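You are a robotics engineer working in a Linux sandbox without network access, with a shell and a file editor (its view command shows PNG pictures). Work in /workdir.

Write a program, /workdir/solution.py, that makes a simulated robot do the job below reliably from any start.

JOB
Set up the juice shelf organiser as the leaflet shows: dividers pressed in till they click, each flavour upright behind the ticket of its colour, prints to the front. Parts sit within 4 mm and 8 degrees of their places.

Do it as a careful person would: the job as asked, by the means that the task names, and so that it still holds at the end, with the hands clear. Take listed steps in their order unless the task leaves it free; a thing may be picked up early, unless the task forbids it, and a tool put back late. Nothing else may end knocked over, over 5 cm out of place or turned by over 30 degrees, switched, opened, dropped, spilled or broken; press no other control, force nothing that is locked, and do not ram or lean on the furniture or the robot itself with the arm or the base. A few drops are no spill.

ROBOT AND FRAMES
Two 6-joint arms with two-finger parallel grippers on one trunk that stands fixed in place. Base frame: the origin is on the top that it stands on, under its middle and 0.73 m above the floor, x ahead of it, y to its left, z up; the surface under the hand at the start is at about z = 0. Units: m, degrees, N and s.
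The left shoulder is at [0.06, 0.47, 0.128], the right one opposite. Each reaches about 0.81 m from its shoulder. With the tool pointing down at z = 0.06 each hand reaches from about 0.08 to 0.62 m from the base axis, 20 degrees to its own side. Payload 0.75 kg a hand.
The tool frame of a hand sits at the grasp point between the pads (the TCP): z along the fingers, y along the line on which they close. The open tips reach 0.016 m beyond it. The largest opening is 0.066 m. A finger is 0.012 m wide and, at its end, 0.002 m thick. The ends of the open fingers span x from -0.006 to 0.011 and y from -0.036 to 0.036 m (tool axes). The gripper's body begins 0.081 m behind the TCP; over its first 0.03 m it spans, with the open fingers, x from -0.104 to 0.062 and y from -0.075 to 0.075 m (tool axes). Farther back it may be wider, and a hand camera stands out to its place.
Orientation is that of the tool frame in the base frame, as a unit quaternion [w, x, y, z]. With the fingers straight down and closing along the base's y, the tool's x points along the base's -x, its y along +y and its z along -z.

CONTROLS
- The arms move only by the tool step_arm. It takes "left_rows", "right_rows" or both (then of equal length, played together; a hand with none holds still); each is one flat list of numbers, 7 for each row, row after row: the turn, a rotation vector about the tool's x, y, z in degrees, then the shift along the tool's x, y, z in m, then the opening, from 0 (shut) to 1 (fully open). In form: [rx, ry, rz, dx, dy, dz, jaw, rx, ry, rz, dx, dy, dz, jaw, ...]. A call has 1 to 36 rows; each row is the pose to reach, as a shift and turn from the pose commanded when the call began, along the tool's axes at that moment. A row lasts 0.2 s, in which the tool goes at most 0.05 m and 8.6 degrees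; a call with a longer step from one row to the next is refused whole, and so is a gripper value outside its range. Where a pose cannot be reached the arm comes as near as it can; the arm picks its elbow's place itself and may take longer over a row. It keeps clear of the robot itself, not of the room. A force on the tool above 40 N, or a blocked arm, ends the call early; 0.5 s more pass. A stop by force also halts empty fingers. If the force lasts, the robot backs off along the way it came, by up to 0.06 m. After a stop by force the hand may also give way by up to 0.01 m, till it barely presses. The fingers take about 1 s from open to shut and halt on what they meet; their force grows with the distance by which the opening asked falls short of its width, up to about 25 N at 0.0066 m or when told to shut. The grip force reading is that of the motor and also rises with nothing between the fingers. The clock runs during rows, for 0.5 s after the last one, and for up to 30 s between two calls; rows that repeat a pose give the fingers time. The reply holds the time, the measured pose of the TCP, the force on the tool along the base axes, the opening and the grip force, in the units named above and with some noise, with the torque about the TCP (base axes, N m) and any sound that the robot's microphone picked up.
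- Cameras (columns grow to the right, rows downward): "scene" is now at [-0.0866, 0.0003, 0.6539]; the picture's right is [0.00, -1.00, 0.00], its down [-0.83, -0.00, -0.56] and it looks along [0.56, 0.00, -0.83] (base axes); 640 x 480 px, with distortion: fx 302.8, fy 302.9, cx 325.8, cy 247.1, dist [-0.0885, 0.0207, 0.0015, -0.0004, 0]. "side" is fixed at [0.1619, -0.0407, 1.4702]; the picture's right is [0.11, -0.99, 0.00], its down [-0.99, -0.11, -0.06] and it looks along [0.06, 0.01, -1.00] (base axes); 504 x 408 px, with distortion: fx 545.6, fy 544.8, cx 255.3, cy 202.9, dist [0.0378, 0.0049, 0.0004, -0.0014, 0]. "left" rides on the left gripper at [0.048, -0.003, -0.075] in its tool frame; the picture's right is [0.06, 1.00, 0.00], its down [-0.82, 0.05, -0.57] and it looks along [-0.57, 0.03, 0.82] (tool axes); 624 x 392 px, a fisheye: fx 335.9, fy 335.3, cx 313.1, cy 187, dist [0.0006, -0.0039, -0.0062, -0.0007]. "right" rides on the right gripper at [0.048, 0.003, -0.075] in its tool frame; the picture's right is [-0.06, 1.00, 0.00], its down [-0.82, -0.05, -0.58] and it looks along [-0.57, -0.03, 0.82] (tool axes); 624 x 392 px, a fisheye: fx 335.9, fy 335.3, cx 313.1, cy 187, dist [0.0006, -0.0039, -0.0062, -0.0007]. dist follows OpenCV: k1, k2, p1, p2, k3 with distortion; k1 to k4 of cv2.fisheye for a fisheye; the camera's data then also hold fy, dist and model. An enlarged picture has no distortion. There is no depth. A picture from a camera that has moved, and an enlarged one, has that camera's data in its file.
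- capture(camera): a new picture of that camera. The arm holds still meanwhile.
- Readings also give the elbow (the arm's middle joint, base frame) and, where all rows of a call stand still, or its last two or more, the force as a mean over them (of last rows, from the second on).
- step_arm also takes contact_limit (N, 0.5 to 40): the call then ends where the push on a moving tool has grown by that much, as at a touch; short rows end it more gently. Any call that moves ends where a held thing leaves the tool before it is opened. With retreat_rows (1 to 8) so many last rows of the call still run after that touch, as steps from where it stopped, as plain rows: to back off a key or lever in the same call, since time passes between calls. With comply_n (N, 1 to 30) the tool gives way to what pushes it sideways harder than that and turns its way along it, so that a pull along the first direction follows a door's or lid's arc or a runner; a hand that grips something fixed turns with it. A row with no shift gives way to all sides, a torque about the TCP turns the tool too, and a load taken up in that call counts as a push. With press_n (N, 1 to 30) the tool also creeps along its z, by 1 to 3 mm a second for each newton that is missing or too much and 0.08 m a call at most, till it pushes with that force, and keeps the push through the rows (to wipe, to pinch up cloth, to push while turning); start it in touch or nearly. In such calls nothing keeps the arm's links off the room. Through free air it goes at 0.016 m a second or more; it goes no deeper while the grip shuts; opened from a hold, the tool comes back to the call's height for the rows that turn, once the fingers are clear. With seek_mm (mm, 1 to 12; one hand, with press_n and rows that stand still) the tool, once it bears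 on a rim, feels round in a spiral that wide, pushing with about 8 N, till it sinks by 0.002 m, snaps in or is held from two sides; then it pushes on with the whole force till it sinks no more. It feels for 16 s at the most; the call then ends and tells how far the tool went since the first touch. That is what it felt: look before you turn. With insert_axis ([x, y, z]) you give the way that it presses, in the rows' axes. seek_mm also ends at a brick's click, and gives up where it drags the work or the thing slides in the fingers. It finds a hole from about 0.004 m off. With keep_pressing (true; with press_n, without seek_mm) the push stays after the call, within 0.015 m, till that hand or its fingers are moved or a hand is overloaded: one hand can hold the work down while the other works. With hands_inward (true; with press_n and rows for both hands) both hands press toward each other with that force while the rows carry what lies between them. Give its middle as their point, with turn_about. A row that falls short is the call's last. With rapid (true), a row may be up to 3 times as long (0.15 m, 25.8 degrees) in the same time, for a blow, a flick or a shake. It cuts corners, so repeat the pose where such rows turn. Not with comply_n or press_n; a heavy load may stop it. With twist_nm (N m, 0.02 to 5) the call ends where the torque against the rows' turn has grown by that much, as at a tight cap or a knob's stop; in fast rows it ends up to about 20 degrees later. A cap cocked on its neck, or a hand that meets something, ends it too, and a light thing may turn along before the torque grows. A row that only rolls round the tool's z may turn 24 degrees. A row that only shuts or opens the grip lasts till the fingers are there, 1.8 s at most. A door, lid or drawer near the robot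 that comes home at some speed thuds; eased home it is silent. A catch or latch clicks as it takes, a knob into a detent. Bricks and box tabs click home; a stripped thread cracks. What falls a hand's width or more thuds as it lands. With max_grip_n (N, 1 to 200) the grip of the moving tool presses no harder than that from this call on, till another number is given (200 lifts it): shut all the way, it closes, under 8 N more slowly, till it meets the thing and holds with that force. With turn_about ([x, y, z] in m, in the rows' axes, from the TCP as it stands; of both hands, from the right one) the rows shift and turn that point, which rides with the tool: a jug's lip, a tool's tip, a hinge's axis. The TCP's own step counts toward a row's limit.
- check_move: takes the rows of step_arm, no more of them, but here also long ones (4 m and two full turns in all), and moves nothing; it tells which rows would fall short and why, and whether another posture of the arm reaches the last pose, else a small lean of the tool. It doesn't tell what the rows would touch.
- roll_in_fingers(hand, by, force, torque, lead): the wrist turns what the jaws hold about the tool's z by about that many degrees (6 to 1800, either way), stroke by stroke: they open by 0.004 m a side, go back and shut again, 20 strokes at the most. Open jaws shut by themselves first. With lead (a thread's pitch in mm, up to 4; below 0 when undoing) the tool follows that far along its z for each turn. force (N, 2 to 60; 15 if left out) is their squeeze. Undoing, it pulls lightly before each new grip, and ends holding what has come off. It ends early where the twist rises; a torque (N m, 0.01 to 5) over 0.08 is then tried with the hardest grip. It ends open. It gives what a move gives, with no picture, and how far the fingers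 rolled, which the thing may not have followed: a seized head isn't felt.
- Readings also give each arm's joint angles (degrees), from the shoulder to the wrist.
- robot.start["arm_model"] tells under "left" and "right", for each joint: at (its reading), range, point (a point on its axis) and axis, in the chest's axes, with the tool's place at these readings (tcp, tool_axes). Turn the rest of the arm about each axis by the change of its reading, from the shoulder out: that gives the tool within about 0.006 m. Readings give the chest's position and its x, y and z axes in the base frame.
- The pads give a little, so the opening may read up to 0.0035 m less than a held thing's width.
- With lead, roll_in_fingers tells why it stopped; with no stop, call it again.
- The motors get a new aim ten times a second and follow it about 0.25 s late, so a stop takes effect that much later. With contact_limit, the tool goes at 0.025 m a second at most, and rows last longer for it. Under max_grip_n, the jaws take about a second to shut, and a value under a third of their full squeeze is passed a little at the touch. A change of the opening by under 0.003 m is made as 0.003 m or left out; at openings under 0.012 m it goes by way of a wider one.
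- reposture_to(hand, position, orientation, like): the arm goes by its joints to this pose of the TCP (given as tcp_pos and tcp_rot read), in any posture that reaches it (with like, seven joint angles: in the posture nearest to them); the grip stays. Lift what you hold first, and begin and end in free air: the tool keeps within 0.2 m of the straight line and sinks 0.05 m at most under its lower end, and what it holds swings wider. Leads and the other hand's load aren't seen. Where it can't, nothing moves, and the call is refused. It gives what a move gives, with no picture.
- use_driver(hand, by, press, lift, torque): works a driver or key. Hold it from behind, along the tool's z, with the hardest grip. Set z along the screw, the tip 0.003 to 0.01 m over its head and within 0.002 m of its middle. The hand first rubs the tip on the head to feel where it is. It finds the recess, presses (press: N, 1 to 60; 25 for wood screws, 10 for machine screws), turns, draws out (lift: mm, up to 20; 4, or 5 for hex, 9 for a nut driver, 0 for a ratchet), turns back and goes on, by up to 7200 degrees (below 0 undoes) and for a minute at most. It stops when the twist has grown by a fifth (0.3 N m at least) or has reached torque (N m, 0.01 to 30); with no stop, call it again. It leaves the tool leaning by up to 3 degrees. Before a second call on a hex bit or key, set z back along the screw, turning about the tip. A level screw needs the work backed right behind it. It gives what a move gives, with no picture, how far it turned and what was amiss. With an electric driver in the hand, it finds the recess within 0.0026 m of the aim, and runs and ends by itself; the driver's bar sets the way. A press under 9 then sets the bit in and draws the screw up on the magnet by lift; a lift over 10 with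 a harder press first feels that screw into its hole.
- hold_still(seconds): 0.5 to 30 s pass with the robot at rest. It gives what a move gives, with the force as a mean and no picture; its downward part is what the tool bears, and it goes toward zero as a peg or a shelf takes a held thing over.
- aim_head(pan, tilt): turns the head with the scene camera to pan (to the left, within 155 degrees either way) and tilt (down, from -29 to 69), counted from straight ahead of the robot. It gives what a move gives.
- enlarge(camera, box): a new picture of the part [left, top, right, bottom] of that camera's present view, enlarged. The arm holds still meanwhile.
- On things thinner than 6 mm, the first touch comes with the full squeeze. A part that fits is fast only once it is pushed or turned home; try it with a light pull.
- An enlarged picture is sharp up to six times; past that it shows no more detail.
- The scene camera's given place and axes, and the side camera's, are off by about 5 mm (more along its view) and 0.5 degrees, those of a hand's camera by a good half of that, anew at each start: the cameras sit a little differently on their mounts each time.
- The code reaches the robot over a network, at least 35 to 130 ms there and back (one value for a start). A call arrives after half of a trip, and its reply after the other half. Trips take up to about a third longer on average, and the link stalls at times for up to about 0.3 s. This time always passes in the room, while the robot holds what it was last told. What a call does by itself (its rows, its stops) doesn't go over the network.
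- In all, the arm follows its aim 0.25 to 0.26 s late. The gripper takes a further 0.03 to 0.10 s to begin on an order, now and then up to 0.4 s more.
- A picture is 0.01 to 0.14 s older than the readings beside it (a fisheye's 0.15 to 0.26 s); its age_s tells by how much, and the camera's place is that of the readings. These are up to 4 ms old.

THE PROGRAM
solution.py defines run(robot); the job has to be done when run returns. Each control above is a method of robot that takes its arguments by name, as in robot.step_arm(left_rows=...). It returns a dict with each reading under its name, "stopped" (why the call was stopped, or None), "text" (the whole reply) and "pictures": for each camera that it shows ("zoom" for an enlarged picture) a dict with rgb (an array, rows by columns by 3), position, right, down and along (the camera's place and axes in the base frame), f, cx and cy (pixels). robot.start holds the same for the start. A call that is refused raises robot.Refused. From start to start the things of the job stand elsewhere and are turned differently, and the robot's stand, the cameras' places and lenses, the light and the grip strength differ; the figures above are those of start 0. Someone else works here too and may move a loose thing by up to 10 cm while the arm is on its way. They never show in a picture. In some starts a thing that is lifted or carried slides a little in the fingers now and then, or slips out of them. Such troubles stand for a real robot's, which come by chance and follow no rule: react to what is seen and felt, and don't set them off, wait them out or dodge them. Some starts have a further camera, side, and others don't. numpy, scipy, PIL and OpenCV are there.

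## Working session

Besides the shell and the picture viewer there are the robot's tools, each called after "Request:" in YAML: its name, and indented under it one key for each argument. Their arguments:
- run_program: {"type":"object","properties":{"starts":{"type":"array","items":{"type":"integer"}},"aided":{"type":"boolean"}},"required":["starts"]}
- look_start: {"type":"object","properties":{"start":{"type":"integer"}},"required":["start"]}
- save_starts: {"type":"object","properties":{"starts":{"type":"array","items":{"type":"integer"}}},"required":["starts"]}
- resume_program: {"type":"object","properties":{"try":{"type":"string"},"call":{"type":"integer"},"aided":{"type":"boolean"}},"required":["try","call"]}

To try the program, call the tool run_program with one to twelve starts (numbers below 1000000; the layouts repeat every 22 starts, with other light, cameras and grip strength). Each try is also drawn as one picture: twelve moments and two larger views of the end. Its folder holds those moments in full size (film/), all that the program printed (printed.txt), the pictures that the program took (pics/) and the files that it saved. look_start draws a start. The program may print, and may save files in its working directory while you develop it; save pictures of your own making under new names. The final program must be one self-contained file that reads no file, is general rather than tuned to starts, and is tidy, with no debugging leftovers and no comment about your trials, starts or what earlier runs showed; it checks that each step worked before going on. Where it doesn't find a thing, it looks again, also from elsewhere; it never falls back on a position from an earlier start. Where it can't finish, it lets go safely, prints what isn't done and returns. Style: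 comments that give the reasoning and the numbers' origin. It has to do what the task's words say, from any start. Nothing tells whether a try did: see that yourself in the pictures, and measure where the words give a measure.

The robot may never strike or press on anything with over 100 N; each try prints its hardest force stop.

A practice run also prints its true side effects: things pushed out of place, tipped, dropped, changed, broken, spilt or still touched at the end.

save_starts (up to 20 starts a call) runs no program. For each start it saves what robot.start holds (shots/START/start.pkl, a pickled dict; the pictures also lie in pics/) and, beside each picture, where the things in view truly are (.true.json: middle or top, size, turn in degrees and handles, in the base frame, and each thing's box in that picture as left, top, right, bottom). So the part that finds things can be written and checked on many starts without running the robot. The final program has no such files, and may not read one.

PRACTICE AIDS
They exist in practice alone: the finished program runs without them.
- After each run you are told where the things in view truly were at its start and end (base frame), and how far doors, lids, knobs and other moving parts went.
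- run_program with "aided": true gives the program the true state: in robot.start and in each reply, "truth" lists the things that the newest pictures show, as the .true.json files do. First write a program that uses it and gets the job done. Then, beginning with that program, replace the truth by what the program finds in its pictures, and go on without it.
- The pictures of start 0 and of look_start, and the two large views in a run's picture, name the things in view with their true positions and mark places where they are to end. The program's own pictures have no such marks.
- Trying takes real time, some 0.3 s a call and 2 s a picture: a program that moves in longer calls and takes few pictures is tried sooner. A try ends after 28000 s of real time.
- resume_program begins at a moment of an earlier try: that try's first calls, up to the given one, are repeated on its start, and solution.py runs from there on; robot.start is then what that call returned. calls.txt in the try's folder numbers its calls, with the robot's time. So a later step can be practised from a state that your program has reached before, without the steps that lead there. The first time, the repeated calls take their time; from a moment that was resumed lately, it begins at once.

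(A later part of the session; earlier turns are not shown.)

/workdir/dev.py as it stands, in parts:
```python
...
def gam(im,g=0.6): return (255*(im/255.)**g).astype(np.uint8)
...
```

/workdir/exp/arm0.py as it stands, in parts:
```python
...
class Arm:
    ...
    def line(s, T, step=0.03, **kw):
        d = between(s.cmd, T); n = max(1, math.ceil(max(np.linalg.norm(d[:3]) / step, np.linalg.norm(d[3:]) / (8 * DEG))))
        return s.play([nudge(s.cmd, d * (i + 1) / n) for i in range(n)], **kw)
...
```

```bash
cd /workdir && cat src/b_vision.py src/c_parts.py
```

```text
# ------------------------------------------------------------------ shapes


class Solid:
    """A convex piece: the hull of some points, grown by the radius of its rounded edges."""

    def __init__(self, points, radius=0.0):
        self.core, self.radius = np.asarray(points, float), radius
        hull = ConvexHull(self.core)
        eq = hull.equations
        first = np.sort(np.unique(np.round(eq, 5) + 0.0, axis=0, return_index=True)[1])
        self.planes = eq[first] - [0, 0, 0, radius]
        self.triangles = [(self.core[s], e[:3]) for s, e in zip(hull.simplices, eq)]
        self.edges = []
        for i, others in enumerate(hull.neighbors):
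            for k, j in enumerate(others):
                if i < j and eq[i, :3] @ eq[j, :3] < 0.9995:
                    a, b = self.core[np.delete(hull.simplices[i], k)]
                    self.edges.append((a, b, eq[i, :3], eq[j, :3]))
        self.middle = (self.core.min(0) + self.core.max(0)) / 2
        self.size = np.linalg.norm(self.core - self.middle, axis=1).max() + radius


def block(x0, x1, y0, y1, z0, z1, radius=0.0):
    """A box between the given faces, in millimetres."""
    r = radius
    corners = list(itertools.product((x0 + r, x1 - r), (y0 + r, y1 - r), (z0 + r, z1 - r)))
    return Solid(np.array(corners) * MM, r * MM)


def prism(half_width, outline, radius=0.0):
    """A plate across x whose (y, z) outline is given in millimetres."""
    return Solid(np.array([(s * (half_width - radius), y, z) for y, z in outline for s in (-1, 1)]) * MM,
                 radius * MM)


def frame_lines(middle, u, v, shade=0):
    """The sides of a rectangle (middle and half sides in mm) that is drawn on the face looking along u x v.
    Shade is 1 where it is lighter than its surroundings, -1 where darker, else 0."""
    m, u, v = (np.array(a, float) * MM for a in (middle, u, v))
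    n = unit(np.cross(u, v))
    return [(m + a - b, m + a + b, n, unit(a), shade) for a, b in ((u, v), (-u, v), (v, u), (-v, u))]


class Shape:
    """Convex pieces and drawn lines, with the points along their edges that are looked for in pictures."""
    PITCH = 1.5 * MM

    def __init__(self, solids, lines=(), shade=0):
        self.solids = solids
        self.corners = np.vstack([s.core + s.radius * np.sign(s.core - s.middle) for s in solids])
        self.middle = (self.corners.min(0) + self.corners.max(0)) / 2
        self.size = np.linalg.norm(self.corners - self.middle, axis=1).max()
        rows = []
        edges = [(a, b, n1, n2, unit(n1 + n2), s.radius, k, shade)
                 for k, s in enumerate(solids) for a, b, n1, n2 in s.edges]
        for a, b, n1, n2, out, radius, k, sign in edges + [(a, b, n, n, o, 0, -1, s) for a, b, n, o, s in lines]:
            count = max(1, round(np.linalg.norm(b - a) / self.PITCH))
            for t in (np.arange(count) + 0.5) / count:
                rows.append(np.r_[a + t * (b - a), unit(b - a), n1, n2, out, radius, k, sign])
        self.samples = np.array(rows)
        self._skin = None

    @property
    def skin(self):
        """Points about 4 mm apart on the surface, and their normals."""
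        if self._skin is None:
            rows = []
            for s in self.solids:
                for plane in s.planes:
                    n = plane[:3]
                    u = unit(np.cross(n, EX if abs(n[0]) < 0.9 else EY))
                    v = np.cross(n, u)
                    a, b = (np.linspace(w.min(), w.max(), 2 + int(np.ptp(w) / (4 * MM)))
                            for w in (s.core @ u, s.core @ v))
                    p = (a[:, None, None] * u + b[None, :, None] * v - plane[3] * n).reshape(-1, 3)
                    p = p[depth_in(s.planes, p) < 0.2 * MM]
                    rows.append(np.c_[p, np.tile(n, (len(p), 1))])
            rims = self.samples[self.samples[:, 16] >= 0][::2]
            rows.append(np.c_[rims[:, :3] + rims[:, 15:16] * rims[:, 12:15], rims[:, 12:15]])
            self._skin = np.vstack(rows)
        return self._skin


def depth_in(planes, points):
    """Below zero inside a convex piece; outside, a lower bound of the distance to it."""
    return (planes[:, :3] @ points.T + planes[:, 3:]).max(0)


class Body:
    """A shape at a pose."""

    def __init__(self, shape, T, name=""):
        self.shape, self.T, self.name = shape, T, name

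    @property
    def middle(self):
        return apply(self.T, self.shape.middle)

    @property
    def corners(self):
        return apply(self.T, self.shape.corners)


def hidden(points, eye, bodies, owner=None, pieces=None):
    """Which points lie behind a body, seen from the eye.  A point's own convex piece doesn't count;
    lines are drawn on the first piece."""
    out = np.zeros(len(points), bool)
    rays = unit(points - eye)
    for body in bodies:
        to = body.middle - eye
        near = np.flatnonzero(~out & (to @ to - np.maximum(rays @ to, 0) ** 2 < body.shape.size ** 2))
        if not len(near):
            continue
        back = inv(body.T)
        p, e = apply(back, points[near]), apply(back, eye)
        for k, solid in enumerate(body.shape.solids):
            # Pieces are shrunk a little, so that an edge lying on one isn't hidden by it.
            at_p = solid.planes[:, :3] @ p.T + solid.planes[:, 3:] + 0.35 * MM
            rate = (solid.planes[:, :3] @ e + solid.planes[:, 3] + 0.35 * MM)[:, None] - at_p
            t = -at_p / np.where(np.abs(rate) < 1e-12, 1e-12, rate)
            enter = np.where(rate < -1e-12, t, 0).max(0).clip(0)
            hit = enter < np.where(rate >= -1e-12, t, 1).min(0).clip(None, 1)
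            if body is owner:
                hit &= np.maximum(pieces[near], 0) != k
            out[near[hit]] = True
    return out


# ------------------------------------------------------------------ pictures


def camera_pose(picture):
    axes = np.array([picture["right"], picture["down"], picture["along"]], float).T
    u, _, vt = np.linalg.svd(axes)
    return pose(u @ vt, picture["position"])


class View:
    """A picture without distortion.  Its camera sits at `mount` on `rig`, which has a pose T.
    `blockers` are the parts of the robot that may stand in the way."""

    def __init__(self, rgb, f, centre, rig, mount=None, blockers=()):
        self.rgb, self.f, self.centre = rgb, f, np.array(centre, float)
        self.rig, self.mount, self.blockers = rig, np.eye(4) if mount is None else mount, list(blockers)
        self.size = np.array(rgb.shape[1::-1])
        self._levels = {}

    @property
    def T(self):
        return self.rig.T @ self.mount

    def level(self, blur):
        """Square roots of the colours, which even out dim and bright starts, smoothed by `blur` pixels."""
        if blur not in self._levels:
            roots = np.sqrt(self.rgb.astype(np.float32) + 2)
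            roots /= max(4.0, float(np.percentile(roots[::4, ::4], 80)))
            self._levels[blur] = cv2.GaussianBlur(roots, (0, 0), blur)
        return self._levels[blur]

    def project(self, points):
        c = apply(inv(self.T), points)
        return c[..., :2] / np.maximum(c[..., 2:], 1e-3) * self.f + self.centre

    def rays(self, uv):
        uv = np.asarray(uv, float)
        return np.concatenate([(uv - self.centre) / self.f, np.ones(uv.shape[:-1] + (1,))], -1) @ self.T[:3, :3].T

    def on_level(self, uv, z):
        """Where the rays of pixels meet the height z."""
        rays, eye = self.rays(uv), self.T[:3, 3]
        return eye + rays * ((z - eye[2]) / rays[..., 2])[..., None]

    def shows(self, uv, border=3):
        return ((uv > border) & (uv < self.size - 1 - border)).all(-1)


def lookup(image, uv):
    """The image at sub-pixel places; uv has the shape (rows, columns, 2)."""
    uv = uv.astype(np.float32)
    return cv2.remap(image, uv[..., 0], uv[..., 1], cv2.INTER_LINEAR, borderMode=cv2.BORDER_REPLICATE)


# ------------------------------------------------------------------ fitting shapes to pictures


class Outline:
    """The edge points of one body that one view should show, about `gap` pixels apart."""

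    def __init__(self, view, body, others, gap=5.0, most=500):
        self.view, self.body = view, body
        T, eye = body.T, view.T[:3, 3]
        scale = view.f / np.linalg.norm(body.middle - eye)
        s = body.shape.samples[::max(1, round(gap / (Shape.PITCH * scale)))]
        sight = unit(apply(inv(T), eye) - s[:, :3])
        front1, front2 = (s[:, 6:9] * sight).sum(1), (s[:, 9:12] * sight).sum(1)
        keep = (np.maximum(front1, front2) > 0.03) & (np.abs((s[:, 3:6] * sight).sum(1)) < 0.97)
        keep &= (s[:, 16] >= 0) | (front1 > 0.15)
        keep &= view.shows(view.project(apply(T, s[:, :3])), 4)
        s, sight, rim = s[keep], sight[keep], (np.minimum(front1, front2) <= 0.03)[keep]
        # A rounded edge is seen where the line of sight grazes it if it is a rim, else at its middle.
        across = unit(np.cross(s[:, 3:6], sight))
        across *= np.where((across * s[:, 12:15]).sum(1) < 0, -1, 1)[:, None]
        points = apply(T, s[:, :3] + s[:, 15:16] * np.where(rim[:, None], across, s[:, 12:15]))
        across = across @ T[:3, :3].T
        blockers = [b for b in others if b is not body] + view.blockers + [body]
        keep = np.flatnonzero(~hidden(points, eye, blockers, body, s[:, 16]) & (points[:, 2] > -3 * MM))
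        keep = keep[np.linspace(0, len(keep) - 1, min(most, len(keep))).astype(int)]
        self.points, s, across = points[keep], s[keep], across[keep]
        self.drawn = s[:, 16] < 0
        beyond = self.points + 1.2 * MM * across + 0.2 * unit(self.points - eye)
        self.outer = rim[keep] & ~self.drawn & ~hidden(beyond, eye, [body])
        self.shade = np.where(self.drawn | self.outer, s[:, 17], 0)
        self.uv = view.project(self.points)
        along = unit(view.project(self.points + 0.2 * MM * s[:, 3:6] @ T[:3, :3].T) - self.uv)
        self.normal = along[:, ::-1] * [1, -1]
        outward = view.project(self.points + 0.2 * MM * across) - self.uv
        self.normal *= np.where((self.normal * outward).sum(1) < 0, -1, 1)[:, None]

    def __len__(self):
        return len(self.points)

    def search(self, reach):
        """The three strongest edges within `reach` pixels across each point: offsets and strengths (0 to 1)."""
        step = 1.0 if reach <= 12 else 2.0
        offsets = np.arange(-math.ceil(reach / step) - 2, math.ceil(reach / step) + 3) * step
        line = self.uv[:, None] + offsets[None, :, None] * self.normal[:, None]
        side = 2.0 * self.normal[:, None, ::-1] * [1, -1]
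        image = self.view.level(0.8 * step)
        profile = sum(lookup(image, line + k * side) for k in (-1, 0, 1)) / 3
        slope = (profile[:, 2:] - profile[:, :-2]) / 2
        size = np.linalg.norm(slope, axis=2)
        size[slope.sum(2) * self.shade[:, None] > 0] *= 0.15  # the wrong side is the lighter one
        a, b, c = size[:, :-2], size[:, 1:-1], size[:, 2:]
        peaks = np.where((b >= a) & (b > c), b, 0)
        place = offsets[2:-2] + step * 0.5 * (a - c) / np.minimum(a - 2 * b + c, -1e-9) * (peaks > 0)
        best = np.argsort(-peaks / (1 + 0.5 * (offsets[2:-2] / reach) ** 2), axis=1)[:, :3]
        # Grain makes slopes of up to 0.008 a pixel; 0.04 is a plain edge.
        strength = np.clip((np.take_along_axis(peaks, best, 1) - 0.008) / 0.032, 0, 1)
        self.offsets, self.strength = np.take_along_axis(place, best, 1), np.sqrt(strength)

    def slopes(self, origin):
        """Pixels across the edge for each unit of a nudge of the points about `origin`."""
        T = self.view.T
        c = apply(inv(T), self.points)
        g = np.c_[self.normal, -(self.normal * c[:, :2]).sum(1) / c[:, 2]] * self.view.f / c[:, 2:]
        g = g @ T[:3, :3].T
        return np.c_[g, np.cross(self.points - origin, g)]

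    def met(self, within=1.3):
        """For each point, how well the picture has an edge there (0 to 1)."""
        self.search(3)
        return (self.strength * np.exp(-0.5 * (self.offsets / within) ** 2)).max(1)


def near_to(item, T, metres, radians):
    """A belief that the pose of a body or rig is near T: spreads along and about the base axes."""
    spread = np.r_[np.broadcast_to(metres, 3), np.broadcast_to(radians, 3)]
    T = T.copy()
    return [item], lambda P: between(T, P) / spread


def align(views, seen, others, free, beliefs, reaches=(12, 6, 3, 3), most=500):
    """Moves the bodies and rigs in `free` till the edges of the bodies in `seen` lie on those of the pictures.
    A belief is a list of free items and a function of their poses that gives errors in units of their spread.
    Returns the covariance of the nudges."""
    index = {id(item): slice(6 * k, 6 * k + 6) for k, item in enumerate(free)}
    count = 6 * len(free)
    H = np.eye(count)
    for reach in reaches:
        H0, g0 = np.eye(count), np.zeros(count)
        for items, errors in beliefs:
            poses = [item.T for item in items]
            e = errors(*poses)
            J = np.zeros((len(e), count))
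            for k, item in enumerate(items):
                if id(item) in index:
                    J[:, index[id(item)]] = np.array(
                        [errors(*poses[:k], nudge(item.T, d), *poses[k + 1:]) - e for d in 1e-4 * np.eye(6)]).T / 1e-4
            H0, g0 = H0 + J.T @ J, g0 - J.T @ e
        rows, offsets, strength = [np.zeros((0, count))], [np.zeros((0, 3))], [np.zeros((0, 3))]
        for view, body in itertools.product(views, seen):
            if id(view.rig) not in index and id(body) not in index:
                continue
            line = Outline(view, body, others, most=most)
            if len(line) < 4:
                continue
            line.search(reach)
            J = np.zeros((len(line), count))
            if id(body) in index:
                J[:, index[id(body)]] += line.slopes(body.T[:3, 3])
            if id(view.rig) in index:
                J[:, index[id(view.rig)]] -= line.slopes(view.rig.T[:3, 3])
            rows.append(J)
            offsets.append(line.offsets)
            # Creases inside a body are fainter than rims and drawn lines, and mislead a search from afar.
            strength.append(line.strength * np.where(line.outer | line.drawn, 1.0, 0.4 * (reach < 6))[:, None])
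        J, offsets, strength = np.vstack(rows), np.vstack(offsets), np.vstack(strength)
        d = np.zeros(count)
        for width in np.geomspace(0.6 * reach, max(0.7, 0.2 * reach), 6):
            miss = offsets - (J @ d)[:, None]
            weight = strength / (1 + (miss / width) ** 2) ** 2
            pick = weight.argmax(1)[:, None]
            w = np.take_along_axis(weight, pick, 1)[:, 0] / max(1.5, width) ** 2
            H = H0 + (J * w[:, None]).T @ J
            d = np.linalg.solve(H, g0 + J.T @ (w * np.take_along_axis(offsets, pick, 1)[:, 0]))
        for item in free:
            item.T = nudge(item.T, d[index[id(item)]])
    return np.linalg.inv(H)


def support(views, body, others, within=1.3):
    """The share of a body's rims and drawn lines that the pictures bear out, and how many points tell so."""
    met = []
    for view in views:
        line = Outline(view, body, others)
        if len(line):
            met.append(line.met(within)[line.outer | line.drawn])
    met = np.concatenate(met + [np.zeros(0)])
    return (float(met.mean()) if len(met) else 0.0), len(met)


def slide(view, seen, others, reach, rolls=(0.0,), scales=(1.0,), count=1):
    """Coarse search: the best shifts, rolls and scalings of the bodies' outlines in the picture, within `reach`
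    pixels.  Each comes as the pose that the camera would have, were it the camera that is off."""
    lines = [Outline(view, body, others, gap=8, most=250) for body in seen]
    lines = [line for line in lines if len(line)]
    if not lines:
        return []
    clear = np.concatenate([line.outer | line.drawn for line in lines])
    uv, normal, points, shade = (np.concatenate([getattr(line, key) for line in lines])[clear]
                                 for key in ("uv", "normal", "points", "shade"))
    if len(uv) < 8:
        return []
    k = 3  # the search runs on a picture this many times smaller
    small = cv2.resize(view.level(1.6), None, fx=1 / k, fy=1 / k, interpolation=cv2.INTER_AREA)
    gx, gy = (cv2.Sobel(small, cv2.CV_32F, i, 1 - i, scale=1 / 8) for i in (1, 0))
    r = math.ceil(reach / k)
    maps = []
    for angle in np.arange(12) * math.pi / 6:
        g = gx * math.cos(angle) + gy * math.sin(angle)
        total = np.sqrt((gx * gx + gy * gy).sum(2))
        size = np.sqrt((g * g).sum(2))
        size = np.minimum(size / 0.05, 1) * (size / (total + 1e-6)) ** 3
        size = np.stack([size, size * (g.sum(2) > 0)])
        maps.append(np.pad(size, ((0, 0), (2 * r + 40,) * 2, (2 * r + 40,) * 2), constant_values=0.15))
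    middle, found = uv.mean(0), []
    for roll, scale in itertools.product(rolls, scales):
        R = rot(EZ * roll)[:2, :2]
        moved = middle + scale * (uv - middle) @ R.T
        n = normal @ R.T * np.where(shade > 0, -1, 1)[:, None]
        bins = np.round(np.arctan2(n[:, 1], n[:, 0]) / (math.pi / 6)).astype(int) % 12
        cells = np.clip(np.round((moved + 0.5) / k - 0.5).astype(int), -30, view.size // k + 30) + r + 40
        score = sum(maps[b][int(s != 0), y:y + 2 * r + 1, x:x + 2 * r + 1] for b, s, (x, y) in zip(bins, shade, cells))
        tops = np.argwhere(score == cv2.dilate(score, np.ones((5, 5))))
        for y, x in tops[np.argsort(-score[tuple(tops.T)])[:count]]:
            found.append((score[y, x] / len(uv), roll, scale, k * np.array([x - r, y - r])))
    out = []
    T, target = view.T, points.mean(0)
    for score, roll, scale, offset in sorted(found, key=lambda f: -f[0]):
        if all(np.linalg.norm(offset - other) > 4 * k for _, other in out) and len(out) < count:
            was, now = unit(view.rays(middle)), unit(view.rays(middle + offset))
            R = rot(np.cross(now, was)) @ rot(-roll * now)
            eye = target + (T[:3, 3] - target) / scale
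            out.append((pose(R @ T[:3, :3], eye), offset))
    return [T for T, _ in out]


LANES = (-66, 0, 66)
SLOTS = (-99, -33, 33, 99)
def deck_shape():
    lines = []
    for x in LANES:
        for side in (-14, 14):
            lines += frame_lines((x + side, 6, 16.2), (2, 0, 0), (0, 66, 0), 1)
    for x in SLOTS:
        lines += frame_lines((x, 0, 14.4), (2.3, 0, 0), (0, 70.3, 0), -1)
    for x in LANES:
        lines += frame_lines((x, -66, 14.4), (25.3, 0, 0), (0, 2.3, 0), -1)
        lines += frame_lines((x, 36, 14.4), (8.3, 0, 0), (0, 11.3, 0), -1)
    return Shape([block(-112, 112, -80, 80, 0, 16)], lines)
```

```bash
cd /workdir && cat dev.py exp/arm0.py exp/e2.py mont.py py
```

```text
import json,glob,pickle,sys,os
exec(open('/workdir/src/a_math.py').read())
from mont import mont
np.set_printoptions(precision=2,suppress=True,linewidth=170)
def load(f):
    p=json.load(open(f.replace('.png','.json')))
    for k in ('position','right','down','along'): p[k]=np.array(p[k])
    p['rgb']=cv2.imread(f)[:,:,::-1].copy()
    return p
def gam(im,g=0.6): return (255*(im/255.)**g).astype(np.uint8)
def zooms(run): return [load(f) for f in sorted(glob.glob(f'/workdir/runs/{run}/pics/*zoom.png'))]
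for _f in ('b_vision','c_parts'): exec(open(f'/workdir/src/{_f}.py').read())
class Rig:
    def __init__(s,T): s.T=T
def mkview(p,rig=None): return View(p['rgb'],p['f'],(p['cx'],p['cy']),rig or Rig(camera_pose(p)))
def draw(view,bodies,others=None,s=1.5,g=0.6,gap=3):
    im=cv2.resize(gam(view.rgb,g)[:,:,::-1].copy(),None,fx=s,fy=s,interpolation=cv2.INTER_CUBIC)
    for b in bodies:
        l=Outline(view,b,bodies if others is None else others,gap=gap,most=3000)
        if not len(l): continue
        m=l.met()
        for uv,k in zip(l.uv,m):
            cv2.circle(im,tuple(int(round(x*16)) for x in ((uv+.5)*s-.5)),12,(0,255,0) if k>.4 else (0,0,255),-1,cv2.LINE_AA,4)
    return im
U=np.array([MM]*3+[DEG]*3)
def rectify(view,O,u,v,ur,vr,s=6,g=.7,grid=10):
    """plane O+u*a+v*b (mm); a to the right, b up"""
    a=np.arange(ur[0],ur[1],1/s); b=np.arange(vr[1],vr[0],-1/s)
    P=np.array(O)+a[None,:,None]*MM*np.array(u)+b[:,None,None]*MM*np.array(v)
    uv=view.project(P).astype(np.float32)
    im=gam(cv2.remap(view.rgb,uv[...,0],uv[...,1],cv2.INTER_CUBIC),g)[:,:,::-1].copy(); o=im.copy()
    for x in range(math.ceil(ur[0]/grid)*grid,int(ur[1]),grid):
        X=int((x-ur[0])*s); cv2.line(o,(X,0),(X,9999),(255,0,0),1); 
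        if x%(2*grid)==0: cv2.putText(im,str(x),(X+1,28),0,.4,(255,0,0)); cv2.putText(o,str(x),(X+1,28),0,.4,(255,0,0))
    for y in range(math.ceil(vr[0]/grid)*grid,int(vr[1]),grid):
        Y=int((vr[1]-y)*s); cv2.line(o,(0,Y),(9999,Y),(255,0,0),1); 
        if y%(2*grid)==0: cv2.putText(im,str(y),(0,Y-2),0,.4,(255,0,0));cv2.putText(o,str(y),(0,Y-2),0,.4,(255,0,0))
    return cv2.addWeighted(im,.7,o,.3,0)
def scene_rig(run='005_start20'):
    log,tr=pickle.load(open(f'/workdir/runs/{run}/log.pkl','rb'))
    Z=zooms(run); d=[t for t in tr if t['name']=='lane deck'][0]
    D=Body(deck_shape(),flat_pose(*d['centre'][:2],0,d['yaw']*DEG))
    rig=Rig(camera_pose(Z[3])); V=[mkview(p,rig) for p in Z[3:8]]; T0=rig.T.copy()
    rig.T=slide(V[0],[D],[],60,[-.02,0,.02])[0]
    align(V[:1],[D],[],[rig],[near_to(rig,T0,.01,2*DEG)]); align(V,[D],[],[rig],[near_to(rig,T0,.01,2*DEG)],(6,3,3))
    return rig
def tune(make,par,cases,steps=(1,.4,.15),verbose=True,sym=None):
    """cases: list of (views, Body, others, free(list), beliefs); coordinate search on support"""
    def score():
        sh=make(**par); tot=0;n=0
        for views,b,others,free,bel in cases:
            b.shape=sh
            if free: align(views,[b],others,free,bel,(3,3))
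            for v in views:
                l=Outline(v,b,others,gap=2,most=3000)
                if len(l): m=l.met(1.0); tot+=m.sum(); n+=len(m)
        return tot/n
    best=score()
    for st in steps:
        for rep in range(2):
            for k in par:
                for sg in (1,-1):
                    moved=False
                    while True:
                        par[k]+=sg*st
                        try: s=score()
                        except Exception: s=0
                        if s>best+1e-4: best=s; moved=True
                        else: par[k]-=sg*st; break
                    if moved: break
        best=score()
    print('%.3f'%best,{k:round(v,2) for k,v in par.items()})
# minimal arm for experiments
class Arm:
    def __init__(s, robot, hand):
        s.robot, s.hand = robot, hand
        m = robot.start['arm_model'][hand]
        s.sign = 1.0 if m['axis'][0][2] > 0 else -1.0
        s.sh = np.array(m['point'][1]) + [0, 0, 0.128]
        s.take(robot.start)
        s.cmd = s.read.copy(); s.jaw = 1.0
        y = yaw_of(s.read @ turn(EY, math.pi))
    def take(s, r):
        q = r[s.hand + '_tcp_rot']
        s.read = pose(Rotation.from_quat([q[1], q[2], q[3], q[0]]).as_matrix(), r[s.hand + '_tcp_pos'])
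        j = np.array(r[s.hand + '_joint angles'])[[0, 1, 3, 4, 5, 6]] * DEG
        s.q = j * [s.sign, 1, 1, s.sign, 1, s.sign]
        s.last = r
    def fk(s, q):
        R1 = rot(EZ * q[0]); Ru = R1 @ rot(EY * q[1]); Rf = R1 @ rot(EY * (q[1] + q[2]))
        e = s.sh + Ru @ [0.06, 0, 0.3]; w = e + Rf @ [0, 0, 0.3]
        R = Rf @ rot(EZ * q[3]) @ rot(EY * q[4]) @ rot(EZ * q[5])
        return pose(R, w + 0.2 * R[:, 2])
    def ik(s, T):
        w = T[:3, 3] - 0.2 * T[:3, 2] - s.sh
        q1 = math.atan2(w[1], w[0]); r = math.hypot(w[0], w[1]); d = np.linalg.norm(w)
        a = math.hypot(0.06, 0.3); off = math.atan2(0.06, 0.3)
        c = (d * d - a * a - 0.09) / (2 * a * 0.3)
        if abs(c) > 0.995: return None
        b = math.acos(c)
        q2 = math.atan2(r, w[2]) - math.atan2(0.3 * math.sin(b), a + 0.3 * c) - off
        q3 = b + off
        M = (rot(EZ * q1) @ rot(EY * (q2 + q3))).T @ T[:3, :3]
        return np.array([q1, q2, q3, math.atan2(M[1, 2], M[0, 2]), math.acos(M[2, 2]), math.atan2(M[2, 1], -M[2, 0])])
    def play(s, poses, jaw=None, hold=2, **kw):
        if jaw is not None: s.jaw = jaw
        poses = list(poses) + [poses[-1]] * hold
        for i in range(0, len(poses), 36):
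            rows = []
            for T in poses[i:i + 36]:
                D = inv(s.cmd) @ T
                rows += list(rotvec(D) / DEG) + list(D[:3, 3]) + [s.jaw]
            r = s.robot.step_arm(**{s.hand + '_rows': [float(x) for x in rows]}, **kw)
            s.cmd = T; s.take(r)
            if r['stopped']: print('STOP', r['stopped']); break
        return r
    def line(s, T, step=0.03, **kw):
        d = between(s.cmd, T); n = max(1, math.ceil(max(np.linalg.norm(d[:3]) / step, np.linalg.norm(d[3:]) / (8 * DEG))))
        return s.play([nudge(s.cmd, d * (i + 1) / n) for i in range(n)], **kw)
    def go(s, T, **kw):
        qa, qb = s.ik(s.cmd), s.ik(T)
        n = 1
        while True:
            P = [s.fk(qa + (qb - qa) * i / n) for i in range(n + 1)]
            if all(apart(a, b)[0] < 0.04 and apart(a, b)[1] < 8 * DEG for a, b in zip(P, P[1:])): break
            n += 1
        return s.play(P[1:], **kw)
def down(x, y, z, yaw=0.0):
    return flat_pose(x, y, z, yaw) @ turn(EY, math.pi)
def proj(pic, P):
    c = (np.asarray(P, float) - pic['position']) @ np.array([pic['right'], pic['down'], pic['along']]).T
    xy = c[..., :2] / c[..., 2:]
    r = np.linalg.norm(xy, axis=-1, keepdims=True)
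    k = pic.get('dist')
    if k is not None and pic.get('model') == 'fisheye':
        t = np.arctan(r); xy = xy / r * t * (1 + k[0] * t**2 + k[1] * t**4 + k[2] * t**6 + k[3] * t**8)
    elif k is not None:
        xy = xy * (1 + k[0] * r**2 + k[1] * r**4)
    return xy * pic['f'] + [pic['cx'], pic['cy']]
def zoom_on(robot, cam, pic, P, rad):
    c = proj(pic, P); h = rad / np.linalg.norm(np.asarray(P) - pic['position']) * pic['f']
    H, W = pic['rgb'].shape[:2]
    box = [max(0, c[0] - h), max(0, c[1] - h), min(W, c[0] + h), min(H, c[1] + h)]
    return robot.enlarge(camera=cam, box=[int(round(b)) for b in box])
import pickle
def run(robot):
    L, R = Arm(robot, 'left'), Arm(robot, 'right')
    tr = robot.start['truth']; sc = robot.start['pictures']['scene']
    log = {}; 
    def keep(name, r, A=None):
        p = r['pictures'].get('zoom') or list(r['pictures'].values())[0]
        log[name] = dict(pic=p, read=None if A is None else A.read.copy(), q=None if A is None else A.q.copy(), w=None if A is None else A.last[A.hand + '_gripper_width'])
    R.go(down(0.12, -0.72, 0.3, -1.0))
    # fingers from the scene camera
    for name, yaw, jaw in (('f0', 0, 1), ('f1', 0, 0), ('f2', -90, 0), ('f3', -90, 1), ('f4', -45, 0.5), ('f5', 90, 0)):
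        T = pose(rot(EY * -35 * DEG) @ down(0, 0, 0, yaw * DEG)[:3, :3], (0.3, 0.2, 0.25))
        if L.ik(T) is None or L.ik(T)[4] > 2.1: print('no', name); continue
        L.go(T, jaw=jaw, hold=6)
        keep(name, zoom_on(robot, 'scene', sc, apply(L.read, [0, 0, -0.03]), 0.06), L)
        keep(name + 'w', zoom_on(robot, 'scene', sc, apply(L.read, [0, 0, -0.08]), 0.13), L)
    L.go(down(0.2, 0.12, 0.13, -1.2))
    for j in (1, 0.75, 0.5, 0.25, 0.06, 0):
        L.play([L.cmd], jaw=j, hold=3)
        keep('h%.2f' % j, robot.enlarge(camera='left', box=[160, 30, 460, 260]), L)
    # friction
    fr = []
    def step(d, hold=0, tag=''):
        L.line(nudge(L.cmd, np.r_[np.array(d) * MM, 0, 0, 0]), hold=hold, step=0.01)
        fr.append((tag, L.cmd.copy(), L.read.copy(), L.last['time'], L.last['left_force']))
    L.go(down(0.22, 0.03, 0.2, -1.2), jaw=1)
    step([0, 0, 0], 3)
    for i in range(8): step([0, 0, -5], tag='down')
    for i in range(4): step([0, 0, 0], 4, tag='wait')
    for i in range(8): step([0, 0, 4], tag='up')
    for i in range(4): step([0, 0, 0], 4, tag='wait')
    for i in range(8): step([0, 0, -4], tag='down')
    for i in range(5): step([1.5, 0, 0], tag='x+')
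    for i in range(5): step([-1.5, 0, 0], tag='x-')
    for i in range(5): step([0, 1.5, 0], tag='y+')
    for i in range(6): step([0, -1.5, 0], tag='y-')
    log['fr'] = fr
    # racks
    for i, (x, y, z, yaw, tx, ty) in enumerate(((0.36, 0.36, 0.2, 0, 0, 0), (0.38, 0.28, 0.17, 90, 25, 0), (0.38, 0.45, 0.17, -90, -25, 0), (0.2, 0.3, 0.19, 0, 0, -10), (0.25, 0.3, 0.19, 170 - 360, 0, 20), (0.36, 0.22, 0.18, 0, 0, 0))):
        T = pose(rot(np.array([tx, ty, 0]) * DEG) @ down(0, 0, 0, yaw * DEG)[:3, :3], (x, y, z))
        q = L.ik(T)
        if q is None or abs(q[5]) > 3.03 or q[4] > 2.1: print('no', i); continue
        L.go(T, hold=4); keep('r%d' % i, robot.enlarge(camera='left', box=[130, 0, 490, 200]), L)
    L.go(down(0.12, 0.72, 0.3, 1.0))
    keep('scene', robot.capture(camera='scene'))
    keep('tray', zoom_on(robot, 'scene', sc, [0.31, 0.31, 0.02], 0.17))
    keep('div', zoom_on(robot, 'scene', sc, [0.385, 0.355, 0.03], 0.085))
    keep('tick', zoom_on(robot, 'scene', sc, [0.215, 0.305, 0.03], 0.095))
    keep('hold', zoom_on(robot, 'scene', sc, [0.38, 0.22, 0.02], 0.09))
    keep('board', zoom_on(robot, 'scene', sc, [0.31, -0.28, 0.03], 0.19))
    for i, t in enumerate(t for t in tr if 'carton' in t['name']): keep('c%d' % i, zoom_on(robot, 'scene', sc, t['centre'], 0.07))
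    for i, (x, y, z, yaw, tx, ty) in enumerate(((0.25, -0.3, 0.25, 0, 0, 0), (0.3, -0.12, 0.2, -90, -30, 0), (0.42, -0.25, 0.23, 170, 0, 25))):
        T = pose(rot(np.array([tx, ty, 0]) * DEG) @ down(0, 0, 0, yaw * DEG)[:3, :3], (x, y, z))
        q = R.ik(T)
        if q is None or abs(q[5]) > 3.03 or q[4] > 2.1: print('no', i); continue
        R.go(T, hold=4); keep('k%d' % i, robot.enlarge(camera='right', box=[130, 0, 490, 200]), R)
    pickle.dump((log, tr), open('log.pkl', 'wb'))
import cv2,numpy as np,sys
def mont(files,out,cols=2,scale=1.0,crop=None,labels=None):
    ims=[]
    for i,f in enumerate(files):
        im=cv2.imread(f) if isinstance(f,str) else f
        if crop: im=im[crop[1]:crop[3],crop[0]:crop[2]]
        im=cv2.resize(im,None,fx=scale,fy=scale,interpolation=cv2.INTER_CUBIC if scale>1 else cv2.INTER_AREA)
        lab=labels[i] if labels else (f[-28:] if isinstance(f,str) else str(i))
        im=im.copy();cv2.putText(im,str(lab),(3,14),0,0.45,(0,255,255),1)
        ims.append(im)
    h=max(i.shape[0] for i in ims);w=max(i.shape[1] for i in ims)
    rows=(len(ims)+cols-1)//cols
    o=np.zeros((rows*h,cols*w,3),np.uint8)
    for i,im in enumerate(ims):
        o[i//cols*h:i//cols*h+im.shape[0],i%cols*w:i%cols*w+im.shape[1]]=im
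    cv2.imwrite(out,o)
if __name__=='__main__':
    mont(sys.argv[4:],sys.argv[1],int(sys.argv[2]),float(sys.argv[3]))
#!/bin/bash
export OMP_NUM_THREADS=1 OPENBLAS_NUM_THREADS=1 PYTHONPATH=/workdir:$PYTHONPATH
exec python3 "$@"
```

```bash
cd /workdir && ls runs/* | head -80; ls v | head -80; cat exp/k3.py exp/k2.py
```

```text
runs/003_start13:
calls.txt
film
film.png
pics
printed.txt
solution.py

runs/004_start13:
calls.txt
film
film.png
pics
printed.txt
solution.py

runs/005_start0:
calls.txt
film
film.png
log.pkl
pics
printed.txt
solution.py

runs/005_start20:
calls.txt
film
film.png
log.pkl
pics
printed.txt
solution.py

runs/006_start20:
calls.txt
film
film.png
log.pkl
pics
printed.txt
solution.py
005_start0.png
005_start20.png
a.png
b.png
sc0.png
sc1.png
sc2.png
from dev import *
exec(open('exp/k2.py').read().split('for run,log')[0])
for run,log in data.items():
  for hand in ('left','right'):
    L=[l for l in log if l['hand']==hand and l['sup'][0]>.78]; sh=np.array([.06,.47 if hand=='left' else -.47,.128])
    def pred(x,l):
        T,P,A=frames(l['q'],sh)
        c=T[:3,3]-0.1*T[:3,2]
        tau=np.array([np.cross(c-P[i],-EZ)@A[i] for i in range(6)])/.3
        dq=x[:6]+np.r_[0,x[17:21],0]*tau
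        T2=frames(l['q']+dq,sh)[0]
        T2=nudge(l['read'],between(T,T2))
        return pose(rot([x[15],x[16],0]),x[6:9])@T2@pose(rot(x[12:15]),x[9:12])
    S=np.r_[np.ones(6)*3*DEG,8*MM,8*MM,2*MM,np.ones(3)*4*MM,np.ones(3)*.3*DEG,.1*DEG,.1*DEG,np.ones(4)*.5*DEG]
    W=1/np.array([.4*MM]*3+[.1*DEG]*3)
    f=lambda x:np.r_[np.concatenate([between(pred(x*S,l),l['true'])*W for l in L]),x]
    x=least_squares(f,np.zeros(len(S)),loss='soft_l1').x*S
    r=np.array([between(pred(x,l),l['true'])/U for l in L])
    print(run,hand,r.std(0)); print('  off',x[:6]/DEG,'base',x[6:9]/MM,'mount',x[9:12]/MM,x[12:15]/DEG,'tilt',x[15:17]/DEG,'grav',x[17:]/DEG)
    if r.std(0).max()>.6:
        for l,e in zip(L,r): print('    ',e,np.round(l['q']/DEG),'%.2f'%l['sup'][0])
from dev import *
data=pickle.load(open('exp/kin1.pkl','rb'))
def frames(q,sh):
    R1 = rot(EZ * q[0]); Ru = R1 @ rot(EY * q[1]); Rf = R1 @ rot(EY * (q[1] + q[2]))
    e = sh + Ru @ [0.06, 0, 0.3]; w = e + Rf @ [0, 0, 0.3]
    R4=Rf @ rot(EZ * q[3]); R5=R4@ rot(EY * q[4]); R = R5 @ rot(EZ * q[5])
    return pose(R, w + 0.2 * R[:, 2]),np.array([sh,sh,e,w,w,w]),np.array([EZ,R1[:,1],R1[:,1],Rf[:,2],R4[:,1],R[:,2]])
for run,log in data.items():
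  for hand in ('left','right'):
    L=[l for l in log if l['hand']==hand and l['sup'][0]>.78]; sh=np.array([.06,.47 if hand=='left' else -.47,.128])
    def build(l,terms):
        T,P,A=frames(l['q'],sh); J=np.r_[np.cross(A,T[:3,3]-P).T,A.T]
        cols=[]
        if 'off' in terms: cols+=list(J.T)
        if 'base' in terms: cols+=[np.r_[e,0,0,0] for e in np.eye(3)]
        if 'baserot' in terms: cols+=[np.r_[np.cross(e,T[:3,3]-sh),e] for e in np.eye(3)[:2]]
        if 'mount' in terms:
            cols+=[np.r_[T[:3,i],0,0,0] for i in range(3)]+[np.r_[0,0,0,T[:3,i]] for i in range(2)]
        if 'grav' in terms:
            c=T[:3,3]-0.1*T[:3,2]
            tau=np.array([np.cross(c-P[i],-EZ)@A[i] for i in range(6)])
            cols+=[J[:,i]*tau[i]/.3 for i in (1,2,3,4)]
        if 'lash' in terms:
            s=np.sign(l['q']-l['qa']); cols+=[J[:,i]*s[i] for i in range(6)]
        if 'sin' in terms:
            cols+=[J[:,i]*f(l['q'][i]) for i in (3,4,5) for f in (np.sin,np.cos)]
        return np.array(cols).T
    print(run,hand,len(L))
    for terms in (['off','base'],['off','base','mount'],['off','base','mount','grav'],['off','base','mount','lash'],['off','base','mount','grav','lash','baserot'],['off','base','mount','grav','lash','baserot','sin']):
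        W=1/np.array([1*MM]*3+[.3*DEG]*3)
        A=np.vstack([build(l,terms)*W[:,None] for l in L]); b=np.concatenate([between(l['read'],l['true'])*W for l in L])
        x=np.linalg.solve(A.T@A+np.eye(A.shape[1])/.03**2,A.T@b); r=((b-A@x).reshape(-1,6)/W)/U
        print('  ',terms[2:],r.std(0))
        if terms[-1] in('mount','baserot'): print('      off',x[:6]/DEG,'base',x[6:9]/MM,'mount',x[9:12]/MM,x[12:14]/DEG,'rest',x[14:]/DEG)
```

View /workdir/start0/pics/000_scene.png

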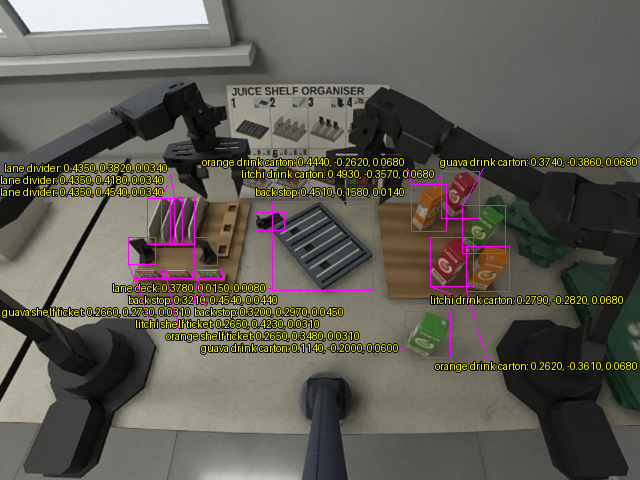

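View /workdir/runs/003_start13/pics/005_zoom.png

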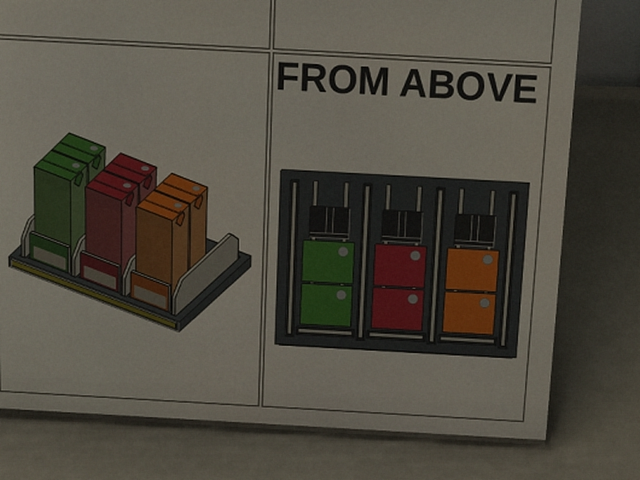

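```bash
cd /workdir && cat > exp/m3.py <<'E'
from dev import *
im=cv2.imread('runs/003_start13/pics/005_zoom.png')
src=np.float32([(280.6,169.5),(529,183),(516.3,357.6),(275,343.6)])
s=5
dst=np.float32([(-112,80),(112,80),(112,-80),(-112,-80)])*[s,-s]+[120*s,88*s]
H=cv2.getPerspectiveTransform(src,dst.astype(np.float32))
o=gam(cv2.warpPerspective(im,H,(240*s,176*s),flags=cv2.INTER_CUBIC),.55)
for y in range(-80,81,10):
    Y=int(88*s-y*s); cv2.line(o,(0,Y),(30,Y),(255,0,0),1); cv2.line(o,(560,Y),(600,Y),(255,255,0),1); cv2.putText(o,str(y),(32,Y+4),0,.45,(255,0,0))
cv2.imwrite('v/a.png',o)
g=o.astype(float).sum(2)
for x in (-72,-6,60):
    col=g[:,int((120+x)*s)-10:int((120+x)*s)+10].mean(1)
    mins=[i for i in range(3,len(col)-3) if col[i]==col[i-3:i+4].min() and col[max(0,i-12):i+12].max()-col[i]>25]
    print(x,[round(88-i/s,1) for i in mins])
E
./py exp/m3.py
```

```text
-72 [79.8, 48.4, 27.0, 22.8, 18.2, 14.8, -17.0, -20.2, -21.8, -25.0, -60.2, -60.4, -63.4, -68.8, -76.8, -79.8]
-6 [83.6, 79.8, 78.0, 69.8, 61.6, 48.6, 41.2, 38.6, 30.2, 27.2, 23.2, 18.4, 9.0, -9.6, -19.4, -21.6, -25.4, -29.4, -32.4, -41.2, -48.4, -60.2, -62.8, -68.4, -79.6, -83.8]
60 [83.6, 79.8, 49.0, 27.0, 23.8, 18.8, -20.8, -56.8, -60.0, -62.6, -67.8, -70.0, -79.6]
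```

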